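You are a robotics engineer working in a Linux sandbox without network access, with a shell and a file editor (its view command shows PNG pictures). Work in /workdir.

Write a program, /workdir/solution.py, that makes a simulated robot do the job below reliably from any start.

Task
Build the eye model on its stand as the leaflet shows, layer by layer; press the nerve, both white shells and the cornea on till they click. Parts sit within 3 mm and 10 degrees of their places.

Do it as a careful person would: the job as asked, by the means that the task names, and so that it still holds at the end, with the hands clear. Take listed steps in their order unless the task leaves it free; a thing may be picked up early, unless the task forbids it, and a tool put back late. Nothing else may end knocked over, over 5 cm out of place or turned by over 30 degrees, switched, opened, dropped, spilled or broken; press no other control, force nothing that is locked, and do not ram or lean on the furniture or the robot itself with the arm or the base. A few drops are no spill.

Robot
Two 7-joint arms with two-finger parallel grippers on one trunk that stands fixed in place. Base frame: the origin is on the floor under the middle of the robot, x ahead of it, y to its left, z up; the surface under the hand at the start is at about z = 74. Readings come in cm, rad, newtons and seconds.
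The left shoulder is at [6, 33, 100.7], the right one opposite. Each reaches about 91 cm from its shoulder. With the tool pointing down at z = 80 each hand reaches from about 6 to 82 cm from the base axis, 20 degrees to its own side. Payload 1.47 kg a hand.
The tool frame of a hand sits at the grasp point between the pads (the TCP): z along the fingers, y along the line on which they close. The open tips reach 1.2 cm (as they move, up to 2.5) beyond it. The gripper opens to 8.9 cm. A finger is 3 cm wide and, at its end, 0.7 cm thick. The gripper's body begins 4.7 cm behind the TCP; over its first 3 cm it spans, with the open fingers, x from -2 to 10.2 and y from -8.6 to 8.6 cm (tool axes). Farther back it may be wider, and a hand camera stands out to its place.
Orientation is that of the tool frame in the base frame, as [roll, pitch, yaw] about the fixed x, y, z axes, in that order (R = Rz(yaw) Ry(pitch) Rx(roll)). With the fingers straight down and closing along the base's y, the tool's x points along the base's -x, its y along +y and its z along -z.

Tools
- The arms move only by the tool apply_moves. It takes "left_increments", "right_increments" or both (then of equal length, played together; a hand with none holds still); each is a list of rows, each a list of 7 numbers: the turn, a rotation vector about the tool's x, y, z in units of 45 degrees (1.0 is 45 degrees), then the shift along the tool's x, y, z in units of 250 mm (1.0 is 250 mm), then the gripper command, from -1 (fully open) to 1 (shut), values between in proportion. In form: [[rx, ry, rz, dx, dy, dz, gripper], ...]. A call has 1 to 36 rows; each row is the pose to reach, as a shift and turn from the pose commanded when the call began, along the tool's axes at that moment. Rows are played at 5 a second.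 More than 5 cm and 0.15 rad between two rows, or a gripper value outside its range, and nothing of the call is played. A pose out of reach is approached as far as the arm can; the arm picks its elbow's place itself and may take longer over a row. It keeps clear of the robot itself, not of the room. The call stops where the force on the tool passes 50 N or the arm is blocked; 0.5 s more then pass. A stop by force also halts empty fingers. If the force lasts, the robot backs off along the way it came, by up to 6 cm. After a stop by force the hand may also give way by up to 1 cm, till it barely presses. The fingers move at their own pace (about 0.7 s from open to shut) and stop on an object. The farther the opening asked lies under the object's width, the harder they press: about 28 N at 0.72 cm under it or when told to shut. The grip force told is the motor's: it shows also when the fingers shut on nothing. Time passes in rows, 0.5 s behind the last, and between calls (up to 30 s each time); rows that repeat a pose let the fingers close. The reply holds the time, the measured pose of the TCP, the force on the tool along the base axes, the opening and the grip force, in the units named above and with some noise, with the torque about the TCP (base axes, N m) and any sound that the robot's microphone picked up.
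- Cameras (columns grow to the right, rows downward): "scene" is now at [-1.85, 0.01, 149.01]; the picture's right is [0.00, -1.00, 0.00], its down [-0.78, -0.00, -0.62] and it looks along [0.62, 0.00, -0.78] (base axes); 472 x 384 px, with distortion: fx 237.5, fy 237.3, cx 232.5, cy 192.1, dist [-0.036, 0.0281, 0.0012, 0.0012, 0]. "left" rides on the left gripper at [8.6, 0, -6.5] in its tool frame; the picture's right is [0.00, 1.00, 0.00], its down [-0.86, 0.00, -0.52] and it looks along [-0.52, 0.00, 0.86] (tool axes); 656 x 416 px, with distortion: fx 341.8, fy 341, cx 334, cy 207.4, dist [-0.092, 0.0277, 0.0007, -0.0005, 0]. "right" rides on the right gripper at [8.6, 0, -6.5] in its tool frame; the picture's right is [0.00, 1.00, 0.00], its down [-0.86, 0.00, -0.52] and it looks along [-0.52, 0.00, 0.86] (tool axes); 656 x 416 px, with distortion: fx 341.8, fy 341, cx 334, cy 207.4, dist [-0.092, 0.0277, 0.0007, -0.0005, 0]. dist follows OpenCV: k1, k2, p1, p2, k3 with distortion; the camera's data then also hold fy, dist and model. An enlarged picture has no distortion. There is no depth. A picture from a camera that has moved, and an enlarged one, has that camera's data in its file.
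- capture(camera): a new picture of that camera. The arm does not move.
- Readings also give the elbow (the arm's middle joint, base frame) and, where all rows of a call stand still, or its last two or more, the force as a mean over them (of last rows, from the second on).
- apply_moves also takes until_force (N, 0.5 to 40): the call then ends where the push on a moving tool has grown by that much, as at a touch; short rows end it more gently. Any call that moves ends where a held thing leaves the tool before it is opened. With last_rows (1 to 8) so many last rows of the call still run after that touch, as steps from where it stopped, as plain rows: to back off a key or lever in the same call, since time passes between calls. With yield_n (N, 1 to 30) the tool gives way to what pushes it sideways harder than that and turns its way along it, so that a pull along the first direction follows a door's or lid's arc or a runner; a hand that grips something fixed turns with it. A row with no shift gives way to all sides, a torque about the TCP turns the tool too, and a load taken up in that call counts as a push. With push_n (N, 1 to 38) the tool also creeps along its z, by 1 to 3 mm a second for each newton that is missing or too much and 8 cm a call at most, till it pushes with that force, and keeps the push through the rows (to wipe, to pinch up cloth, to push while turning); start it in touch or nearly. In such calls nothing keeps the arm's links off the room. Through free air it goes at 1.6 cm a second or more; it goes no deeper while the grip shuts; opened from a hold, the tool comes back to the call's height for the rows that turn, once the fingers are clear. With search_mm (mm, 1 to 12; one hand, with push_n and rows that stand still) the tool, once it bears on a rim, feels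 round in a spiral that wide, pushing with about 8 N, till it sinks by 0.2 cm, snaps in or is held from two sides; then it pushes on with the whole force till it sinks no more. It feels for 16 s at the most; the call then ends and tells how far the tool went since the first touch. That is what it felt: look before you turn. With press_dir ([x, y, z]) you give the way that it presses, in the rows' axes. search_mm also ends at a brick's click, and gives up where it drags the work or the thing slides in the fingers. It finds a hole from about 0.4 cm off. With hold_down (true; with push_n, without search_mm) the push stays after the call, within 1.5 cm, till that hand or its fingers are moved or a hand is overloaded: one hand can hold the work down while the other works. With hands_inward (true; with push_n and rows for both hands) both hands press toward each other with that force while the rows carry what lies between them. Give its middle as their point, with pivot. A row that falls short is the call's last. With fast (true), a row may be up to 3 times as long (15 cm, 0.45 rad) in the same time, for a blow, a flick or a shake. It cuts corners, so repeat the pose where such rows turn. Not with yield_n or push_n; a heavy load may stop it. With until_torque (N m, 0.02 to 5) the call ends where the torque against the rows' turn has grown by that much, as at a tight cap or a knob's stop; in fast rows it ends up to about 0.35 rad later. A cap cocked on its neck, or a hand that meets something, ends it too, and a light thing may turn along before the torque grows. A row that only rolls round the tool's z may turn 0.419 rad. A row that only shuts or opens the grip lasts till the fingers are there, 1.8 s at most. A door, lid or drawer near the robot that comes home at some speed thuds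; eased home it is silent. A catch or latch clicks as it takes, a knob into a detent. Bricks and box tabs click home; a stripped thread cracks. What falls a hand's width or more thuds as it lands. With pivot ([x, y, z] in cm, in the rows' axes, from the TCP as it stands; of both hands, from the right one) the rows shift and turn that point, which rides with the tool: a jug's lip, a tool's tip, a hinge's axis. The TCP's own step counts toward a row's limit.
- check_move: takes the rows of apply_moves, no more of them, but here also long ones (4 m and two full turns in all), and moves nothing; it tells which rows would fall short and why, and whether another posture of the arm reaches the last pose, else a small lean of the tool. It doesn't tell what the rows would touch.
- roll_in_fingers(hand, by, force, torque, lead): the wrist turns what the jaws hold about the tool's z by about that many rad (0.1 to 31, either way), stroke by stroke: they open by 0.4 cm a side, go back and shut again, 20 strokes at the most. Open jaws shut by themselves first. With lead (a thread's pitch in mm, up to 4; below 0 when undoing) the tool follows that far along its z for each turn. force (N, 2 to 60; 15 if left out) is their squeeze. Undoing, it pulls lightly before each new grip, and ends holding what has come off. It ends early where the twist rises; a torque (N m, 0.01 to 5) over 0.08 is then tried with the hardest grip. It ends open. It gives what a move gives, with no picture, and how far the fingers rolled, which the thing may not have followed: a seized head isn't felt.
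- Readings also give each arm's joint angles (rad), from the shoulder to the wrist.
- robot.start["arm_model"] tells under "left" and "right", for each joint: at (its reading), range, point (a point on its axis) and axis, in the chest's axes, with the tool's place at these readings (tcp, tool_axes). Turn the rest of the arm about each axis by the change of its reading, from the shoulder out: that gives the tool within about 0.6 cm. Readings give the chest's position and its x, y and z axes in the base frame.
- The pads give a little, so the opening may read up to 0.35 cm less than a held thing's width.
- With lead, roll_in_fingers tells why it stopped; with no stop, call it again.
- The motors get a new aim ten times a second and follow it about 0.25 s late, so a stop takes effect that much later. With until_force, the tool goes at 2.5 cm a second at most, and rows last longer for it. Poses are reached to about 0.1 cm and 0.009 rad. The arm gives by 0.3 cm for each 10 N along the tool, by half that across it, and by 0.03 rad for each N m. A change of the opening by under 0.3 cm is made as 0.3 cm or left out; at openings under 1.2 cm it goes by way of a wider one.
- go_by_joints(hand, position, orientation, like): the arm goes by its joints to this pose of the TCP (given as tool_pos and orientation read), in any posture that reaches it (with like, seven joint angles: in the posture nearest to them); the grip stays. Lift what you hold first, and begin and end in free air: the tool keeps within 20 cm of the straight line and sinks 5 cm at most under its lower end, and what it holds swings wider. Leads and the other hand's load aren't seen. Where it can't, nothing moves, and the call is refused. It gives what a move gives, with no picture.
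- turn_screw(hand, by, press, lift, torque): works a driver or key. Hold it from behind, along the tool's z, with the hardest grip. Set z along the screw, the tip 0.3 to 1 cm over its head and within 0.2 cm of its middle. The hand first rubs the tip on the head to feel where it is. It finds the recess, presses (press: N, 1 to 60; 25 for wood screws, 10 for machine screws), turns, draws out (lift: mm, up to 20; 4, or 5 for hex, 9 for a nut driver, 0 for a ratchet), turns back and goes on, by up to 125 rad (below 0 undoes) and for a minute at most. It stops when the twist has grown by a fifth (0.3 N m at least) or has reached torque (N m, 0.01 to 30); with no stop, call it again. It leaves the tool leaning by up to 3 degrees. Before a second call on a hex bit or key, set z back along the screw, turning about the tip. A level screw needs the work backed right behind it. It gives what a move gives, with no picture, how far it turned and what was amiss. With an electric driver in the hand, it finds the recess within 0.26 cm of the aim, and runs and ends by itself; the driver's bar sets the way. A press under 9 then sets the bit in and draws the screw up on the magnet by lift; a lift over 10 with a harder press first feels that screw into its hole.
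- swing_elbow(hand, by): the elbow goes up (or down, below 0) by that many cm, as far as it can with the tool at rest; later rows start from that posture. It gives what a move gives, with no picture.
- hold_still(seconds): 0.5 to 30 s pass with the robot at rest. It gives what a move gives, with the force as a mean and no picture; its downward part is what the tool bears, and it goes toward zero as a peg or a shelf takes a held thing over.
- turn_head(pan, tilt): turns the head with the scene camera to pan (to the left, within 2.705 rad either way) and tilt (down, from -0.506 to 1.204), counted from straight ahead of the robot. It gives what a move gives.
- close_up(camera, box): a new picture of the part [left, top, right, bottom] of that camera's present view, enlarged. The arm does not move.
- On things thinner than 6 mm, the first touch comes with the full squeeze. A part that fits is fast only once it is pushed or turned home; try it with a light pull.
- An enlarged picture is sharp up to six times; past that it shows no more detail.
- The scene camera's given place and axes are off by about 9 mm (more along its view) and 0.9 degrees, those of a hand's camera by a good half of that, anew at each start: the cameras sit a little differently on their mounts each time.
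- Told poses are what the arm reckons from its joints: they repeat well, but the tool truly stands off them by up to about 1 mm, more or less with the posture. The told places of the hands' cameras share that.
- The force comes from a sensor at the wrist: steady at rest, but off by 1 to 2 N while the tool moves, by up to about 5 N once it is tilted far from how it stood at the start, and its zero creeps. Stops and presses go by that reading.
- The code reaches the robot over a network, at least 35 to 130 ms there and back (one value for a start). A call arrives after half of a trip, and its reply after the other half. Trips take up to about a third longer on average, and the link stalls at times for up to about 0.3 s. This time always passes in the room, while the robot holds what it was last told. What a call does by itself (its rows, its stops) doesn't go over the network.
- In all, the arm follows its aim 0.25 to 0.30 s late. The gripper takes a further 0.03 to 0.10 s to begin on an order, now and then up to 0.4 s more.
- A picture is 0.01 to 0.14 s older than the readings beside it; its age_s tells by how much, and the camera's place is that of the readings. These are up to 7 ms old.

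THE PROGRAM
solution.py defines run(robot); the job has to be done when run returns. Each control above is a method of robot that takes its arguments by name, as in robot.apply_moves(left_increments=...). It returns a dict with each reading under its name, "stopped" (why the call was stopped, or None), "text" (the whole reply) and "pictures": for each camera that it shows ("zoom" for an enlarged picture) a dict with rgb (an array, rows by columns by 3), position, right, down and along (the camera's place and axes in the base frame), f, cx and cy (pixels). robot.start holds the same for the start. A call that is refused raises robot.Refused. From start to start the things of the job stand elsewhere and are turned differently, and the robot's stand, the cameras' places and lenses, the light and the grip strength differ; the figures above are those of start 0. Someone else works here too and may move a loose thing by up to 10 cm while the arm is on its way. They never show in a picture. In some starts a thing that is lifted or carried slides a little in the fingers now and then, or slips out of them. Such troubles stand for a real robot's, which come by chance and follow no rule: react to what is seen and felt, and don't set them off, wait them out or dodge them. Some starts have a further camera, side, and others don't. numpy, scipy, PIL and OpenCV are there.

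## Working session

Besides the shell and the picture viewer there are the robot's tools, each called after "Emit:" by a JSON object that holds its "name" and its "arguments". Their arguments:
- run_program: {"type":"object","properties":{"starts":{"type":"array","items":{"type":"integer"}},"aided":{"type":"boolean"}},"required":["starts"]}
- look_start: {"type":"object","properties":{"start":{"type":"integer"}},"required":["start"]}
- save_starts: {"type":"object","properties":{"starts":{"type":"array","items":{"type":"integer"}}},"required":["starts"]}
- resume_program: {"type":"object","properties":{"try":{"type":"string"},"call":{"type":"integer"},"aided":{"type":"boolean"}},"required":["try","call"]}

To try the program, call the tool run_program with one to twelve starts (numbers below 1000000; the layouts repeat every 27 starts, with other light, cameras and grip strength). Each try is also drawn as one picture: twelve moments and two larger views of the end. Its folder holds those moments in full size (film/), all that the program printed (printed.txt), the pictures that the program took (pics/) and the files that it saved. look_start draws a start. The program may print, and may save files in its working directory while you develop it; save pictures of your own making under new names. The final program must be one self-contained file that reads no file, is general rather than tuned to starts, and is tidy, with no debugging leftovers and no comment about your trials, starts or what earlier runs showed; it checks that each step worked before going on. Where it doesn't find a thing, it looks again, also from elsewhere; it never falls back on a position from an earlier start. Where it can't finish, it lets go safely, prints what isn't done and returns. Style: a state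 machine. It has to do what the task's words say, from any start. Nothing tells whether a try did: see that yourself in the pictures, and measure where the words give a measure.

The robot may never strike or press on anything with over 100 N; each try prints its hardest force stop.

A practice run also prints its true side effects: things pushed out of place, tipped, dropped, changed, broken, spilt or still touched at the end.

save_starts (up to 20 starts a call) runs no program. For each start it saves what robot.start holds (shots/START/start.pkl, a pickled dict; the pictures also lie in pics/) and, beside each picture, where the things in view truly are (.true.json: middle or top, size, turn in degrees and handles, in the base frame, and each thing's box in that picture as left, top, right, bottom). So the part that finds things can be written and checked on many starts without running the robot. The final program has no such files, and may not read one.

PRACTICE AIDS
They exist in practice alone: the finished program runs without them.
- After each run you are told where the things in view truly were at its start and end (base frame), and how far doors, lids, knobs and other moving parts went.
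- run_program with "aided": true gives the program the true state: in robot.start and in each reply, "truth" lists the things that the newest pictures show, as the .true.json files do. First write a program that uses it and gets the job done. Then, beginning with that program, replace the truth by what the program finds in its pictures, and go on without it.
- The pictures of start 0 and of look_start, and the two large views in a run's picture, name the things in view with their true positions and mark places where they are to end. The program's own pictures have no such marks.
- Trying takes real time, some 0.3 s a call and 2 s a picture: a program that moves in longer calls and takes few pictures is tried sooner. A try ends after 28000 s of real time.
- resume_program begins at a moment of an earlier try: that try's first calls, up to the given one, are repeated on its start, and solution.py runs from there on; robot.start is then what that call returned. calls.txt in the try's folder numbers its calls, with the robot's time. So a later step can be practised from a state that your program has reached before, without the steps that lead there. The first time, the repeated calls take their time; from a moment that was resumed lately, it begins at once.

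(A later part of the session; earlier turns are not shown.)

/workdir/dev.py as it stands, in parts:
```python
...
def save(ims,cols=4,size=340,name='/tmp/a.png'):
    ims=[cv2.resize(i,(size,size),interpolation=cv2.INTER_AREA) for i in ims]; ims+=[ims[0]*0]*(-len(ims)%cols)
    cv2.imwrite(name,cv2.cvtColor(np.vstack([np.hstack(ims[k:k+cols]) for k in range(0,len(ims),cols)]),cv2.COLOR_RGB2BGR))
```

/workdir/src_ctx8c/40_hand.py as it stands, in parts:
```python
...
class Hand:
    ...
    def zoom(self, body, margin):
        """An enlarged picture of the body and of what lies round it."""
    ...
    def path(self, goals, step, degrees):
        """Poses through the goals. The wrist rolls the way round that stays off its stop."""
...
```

View /tmp/e1.png

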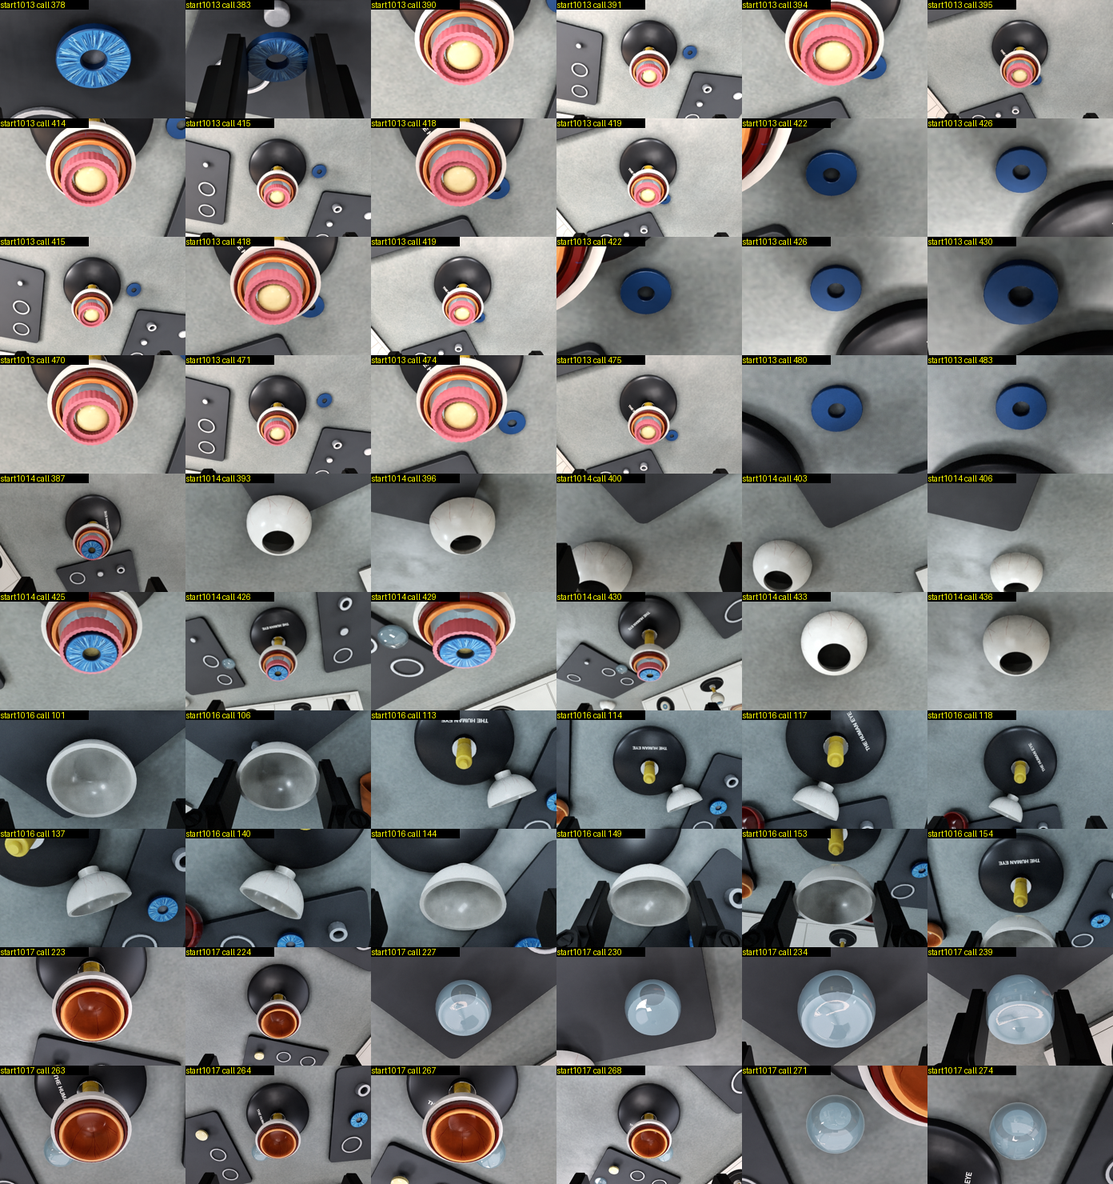

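```bash
cd /workdir && cat > sheet_last.py <<'EOF'
import sys, glob, os
from PIL import Image, ImageDraw
W = 110
runs = sys.argv[2:]
cols = 12
sheet = Image.new("RGB", (cols * W, ((len(runs) + cols - 1) // cols) * W))
for k, run in enumerate(runs):
    fs = sorted(glob.glob(f"{run}/pics/*zoom.png"), key=lambda f: int(os.path.basename(f).split('_')[0]))
    if len(fs) < 4: continue
    im = Image.open(fs[-4]).convert("RGB"); w, h = im.size
    im = im.crop(((w - h) // 2, 0, (w + h) // 2, h)).resize((W, W), Image.LANCZOS)
    d = ImageDraw.Draw(im); d.rectangle((0, 0, 80, 11), fill=0); d.text((1, 0), os.path.basename(run), fill=(255, 255, 0))
    sheet.paste(im, (k % cols * W, k // cols * W))
sheet.save(sys.argv[1])
EOF
python sheet_verify.py /tmp/v2.png 024_start14 024_start15 024_start16 024_start17 024_start18 024_start20 024_start22 024_start23 024_start24 025_start26 025_start1014 025_start1015 025_start1016 025_start1017 025_start1019 025_start1020 025_start1023; python - <<'EOF'
from PIL import Image
im=Image.open("/tmp/v2.png"); im=im.resize((int(im.width*.7),int(im.height*.7)),Image.LANCZOS); im.save("/tmp/v2.png")
EOF
```

```text
(1296, 1836)
```

View /tmp/v2.png

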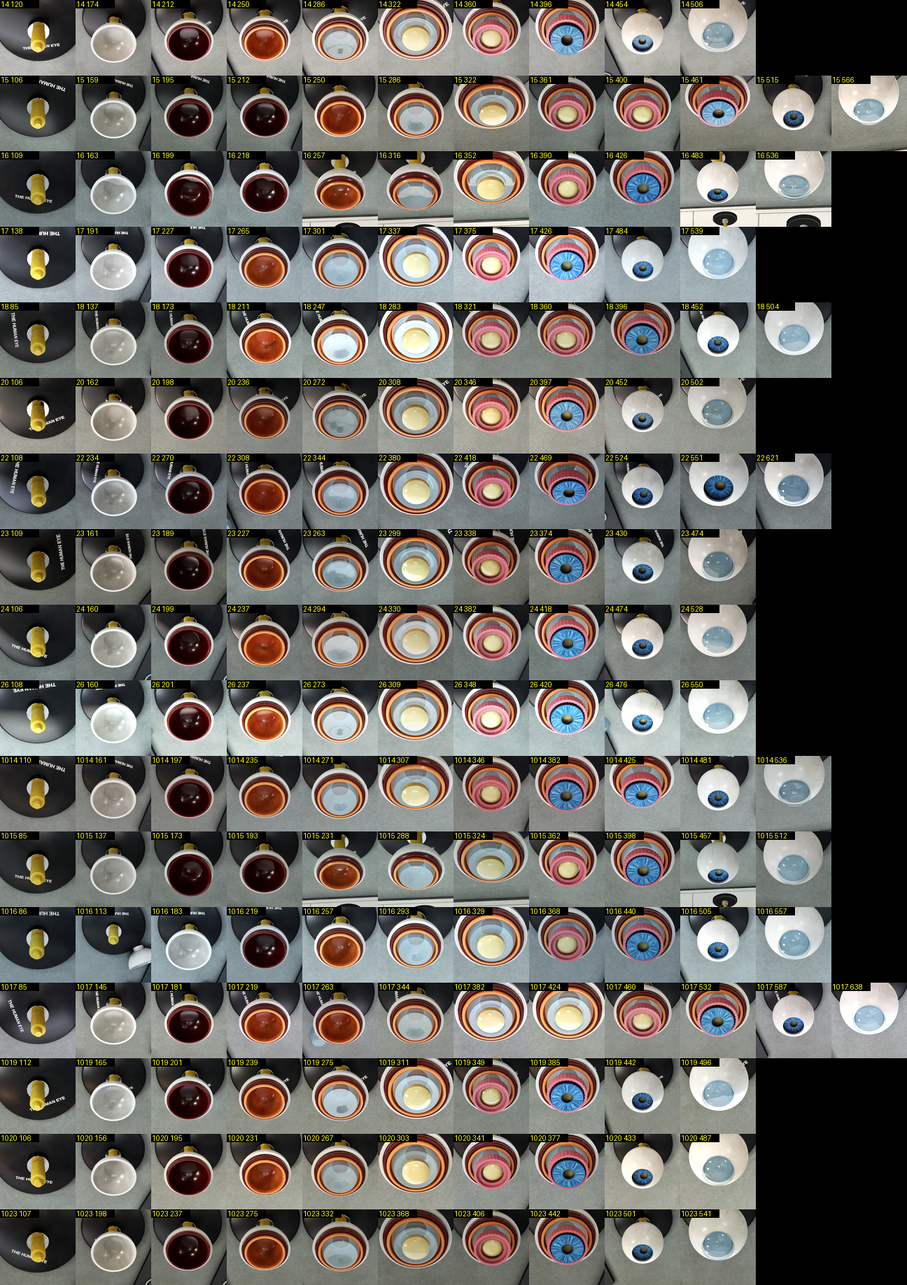

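```bash
cd /workdir && ls . src exp && cat build.sh mkfinal.py && cat exp/logger.py | head -80 && cat exp/devrun.py && sed -n 1,60p ed.py; grep -n "REVERSIBLE\|right_way_up" src/*.py; sed -n 376,440p runs/025_start1013/calls.txt | tr '\n' ';'
```

```text
.:
M6.pkl
M8.pkl
__pycache__
ba.py
ba2.py
ba3.pkl
ba3.py
build.sh
cache
clicks.py
col.py
dev.py
dev0.py
ed.py
exp
final.py
final_v1.py
fing.py
fing2.py
flow.sh
gs.py
kin.py
m9.pkl
mkfinal.py
mkresume.py
mont.py
mounts5.pkl
pics
pics.py
poses5.pkl
runs
seq.py
sheet_events.py
sheet_last.py
sheet_run.py
sheet_verify.py
shots
showlog.py
solution.py
src
src_ctx3
src_ctx5a
src_ctx6a
src_ctx6b
src_ctx6c
src_ctx7a
src_ctx8a
src_ctx8b
src_ctx8c
start0
sumlog.py
t1.py
t10.py
t11.py
t12.py
t13.py
t14.py
t15.py
t16.py
t17.py
t18.py
t19.py
t2.py
t20.py
t21.py
t22.py
t23.py
t24.py
t25.py
t26.py
t27.py
t28.py
t29.py
t3.py
t30.py
t31.py
t32.py
t33.py
t34.py
t35.py
t36.py
t37.py
t38.py
t39.py
t4.py
t40.py
t41.py
t5.py
t6.py
t7.py
t8.py
t9.py
tr.py
unused.py
v
wide.py

exp:
base0.py
collect1.py
devrun.py
drops.py
flips.py
logger.py
phys1.py
resume.py

src:
10_geometry.py
20_shapes.py
30_view.py
32_fit.py
34_survey.py
36_scene.py
40_hand.py
50_plan.py
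60_job.py
#!/bin/bash
# build.sh [extra files]: concatenates the sources (or the given list) into solution.py
cd /workdir; cat "$@" > solution.py; python -m py_compile solution.py && wc -l solution.py
"""Builds the clean solution.py from src/."""
import glob, re, ast, sys
text = "".join(open(f).read() for f in sorted(glob.glob("/workdir/src/*.py")))
text = "".join(l for l in text.splitlines(True) if not l.rstrip().endswith("#dev"))
text = text.replace("Refused) as e:", "Refused):")
text = re.sub(r"\n{4,}", "\n\n\n", text).rstrip() + "\n"
ast.parse(text)
assert "log(" not in text.replace("np.log(", "").replace("log(red", "").replace("log(green", "")
open(sys.argv[1] if len(sys.argv) > 1 else "/workdir/solution.py", "w").write(text)
print(len(text.splitlines()), "lines")
import pickle, time
np.set_printoptions(suppress=True, linewidth=200, precision=2)
class Logger:
    """dev only: records calls and pictures"""
    def __init__(s, robot):
        s.r=robot; s.start=robot.start; s.Refused=robot.Refused; s.tag=''; s.f=open('log.pkl','wb'); s.n=0; s.read={k:v for k,v in robot.start.items() if k not in('pictures','text')}
        pickle.dump(dict(call='start',reply=robot.start),s.f); s.truth={}; s.note(robot.start)
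    def note(s,r):
        for t in r.get('truth') or []: s.truth[NAMES.get(t['name'],t['name'])]=t
    def state(s):
        j=s.job; S=j.scene; b=lambda b:b and (b.name,b.centre,b.axis)
        return dict(foot=S.foot,done=S.done,table=S.table,loose=[b(x) for x in S.loose.values()],boards=[(p.at,p.axes,f) for p,f in S.boards],side=j.hand.side,
            **{h.side:((h.camera.mount.at,h.camera.mount.axes),h.camera.white,b(h.held),(h.offset.at,h.offset.axes)) for h in j.hands})
    def __getattr__(s,name):
        def call(**kw):
            r=getattr(s.r,name)(**kw); s.n+=1; s.note(r)
            if 'left_tool_pos' in r: s.read={k:v for k,v in r.items() if k not in('pictures','text')}
            pickle.dump(dict(state=s.state(),call=name,n=s.n,kw=kw,reply=dict(r),tag=s.tag,read=s.read),s.f); s.f.flush()
            return r
        return call
NAMES={'model stand':'stand','choroid cup':'choroid','retina cup':'retina','vitreous body':'vitreous','model lens':'lens','ciliary ring':'ring','iris disc':'iris','optic nerve':'nerve','back sclera shell':'back shell','front sclera shell':'front shell','cornea':'cornea'}



ROBOT=None
def log(*a):
    def f(x):
        if isinstance(x,(float,np.floating)): return '%.2f'%x
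        if isinstance(x,(list,np.ndarray)): return '['+' '.join('%.2f'%v for v in x)+']'
        return str(x)
    line='%.0f #%d '%(ROBOT.read['time'],ROBOT.n)+' '.join(map(f,a))
    open('dev.txt','a').write(line+'\n')
def error(body):
    t=ROBOT.truth.get(body.name)
    return 'at [%.1f %.1f %.1f] t%.0f '%(*body.centre,body.tilt())+('err [%.2f %.2f %.2f] tilt %s'%(*(body.centre-t['centre']),t['tilt']) if t else '')
def run(robot):
    global ROBOT
    ROBOT=robot=Logger(robot)
    robot.job=Job(robot)
    try: robot.job.run()
    except Exception:
        import traceback; print(traceback.format_exc()[-700:]); log(traceback.format_exc())
def sub(f,a,b):
    f='/workdir/src/'+[x for x in __import__('os').listdir('/workdir/src') if x.startswith(str(f))][0] if isinstance(f,int) else f
    s=open(f).read(); assert s.count(a)==1,(f,a,s.count(a)); open(f,'w').write(s.replace(a,b))
def between(f,a,b,new):
    f='/workdir/src/'+[x for x in __import__('os').listdir('/workdir/src') if x.startswith(str(f))][0]
    s=open(f).read(); assert s.count(a)==1,(a,s.count(a)); i=s.index(a); j=s.index(b,i+1) if b else len(s); open(f,'w').write(s[:i]+new+s[j:])
src/20_shapes.py:127:REVERSIBLE = ("lens", "iris")
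src/32_fit.py:156:    for body in ranked(directions_near(guess.axis, min(degrees, 90) if guess.name in REVERSIBLE else degrees)):
src/32_fit.py:164:    if best.name in REVERSIBLE and best.axis @ guess.axis < 0:
src/32_fit.py:184:def right_way_up(body, views, others):
src/60_job.py:233:        body = search(Body(guess.name, guess.centre) if guess.name in REVERSIBLE else guess, self.views, 1.5, 180, others)
src/60_job.py:236:        body = right_way_up(body, self.views, others)
376 443.6 s check_move;377 445.8 s apply_moves;378 445.9 s close_up;379 447.3 s apply_moves;380 449.0 s apply_moves;381 451.5 s apply_moves;382 452.5 s apply_moves;383 452.6 s close_up;384 452.8 s check_move;385 453.1 s check_move;386 455.2 s apply_moves;387 456.2 s apply_moves;388 456.3 s check_move;389 457.7 s apply_moves;390 457.8 s close_up;391 457.9 s close_up;392 458.0 s check_move;393 460.2 s apply_moves;394 460.3 s close_up;395 460.4 s close_up;396 463.1 s check_move;397 465.7 s apply_moves;398 465.8 s capture;399 466.0 s check_move;400 467.6 s apply_moves;401 467.7 s capture;402 467.8 s check_move;403 471.2 s apply_moves;404 471.3 s check_move;405 473.3 s apply_moves;406 473.4 s capture;407 473.5 s check_move;408 475.5 s apply_moves;409 475.6 s capture;410 475.7 s check_move;411 478.3 s apply_moves;412 490.6 s check_move;413 494.0 s apply_moves;414 494.1 s close_up;415 494.2 s close_up;416 494.3 s check_move;417 497.3 s apply_moves;418 497.4 s close_up;419 497.5 s close_up;420 500.9 s check_move;421 502.3 s apply_moves;422 502.4 s close_up;423 502.8 s check_move;424 507.9 s apply_moves;425 508.8 s apply_moves;426 508.9 s close_up;427 510.4 s check_move;428 510.5 s check_move;429 511.7 s apply_moves;430 511.8 s close_up;431 512.7 s apply_moves;432 514.5 s apply_moves;433 516.9 s apply_moves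;434 517.9 s apply_moves;435 518.4 s apply_moves;436 519.6 s apply_moves;437 519.7 s check_move;438 524.8 s apply_moves;439 527.5 s apply_moves;440 527.6 s capture;
```

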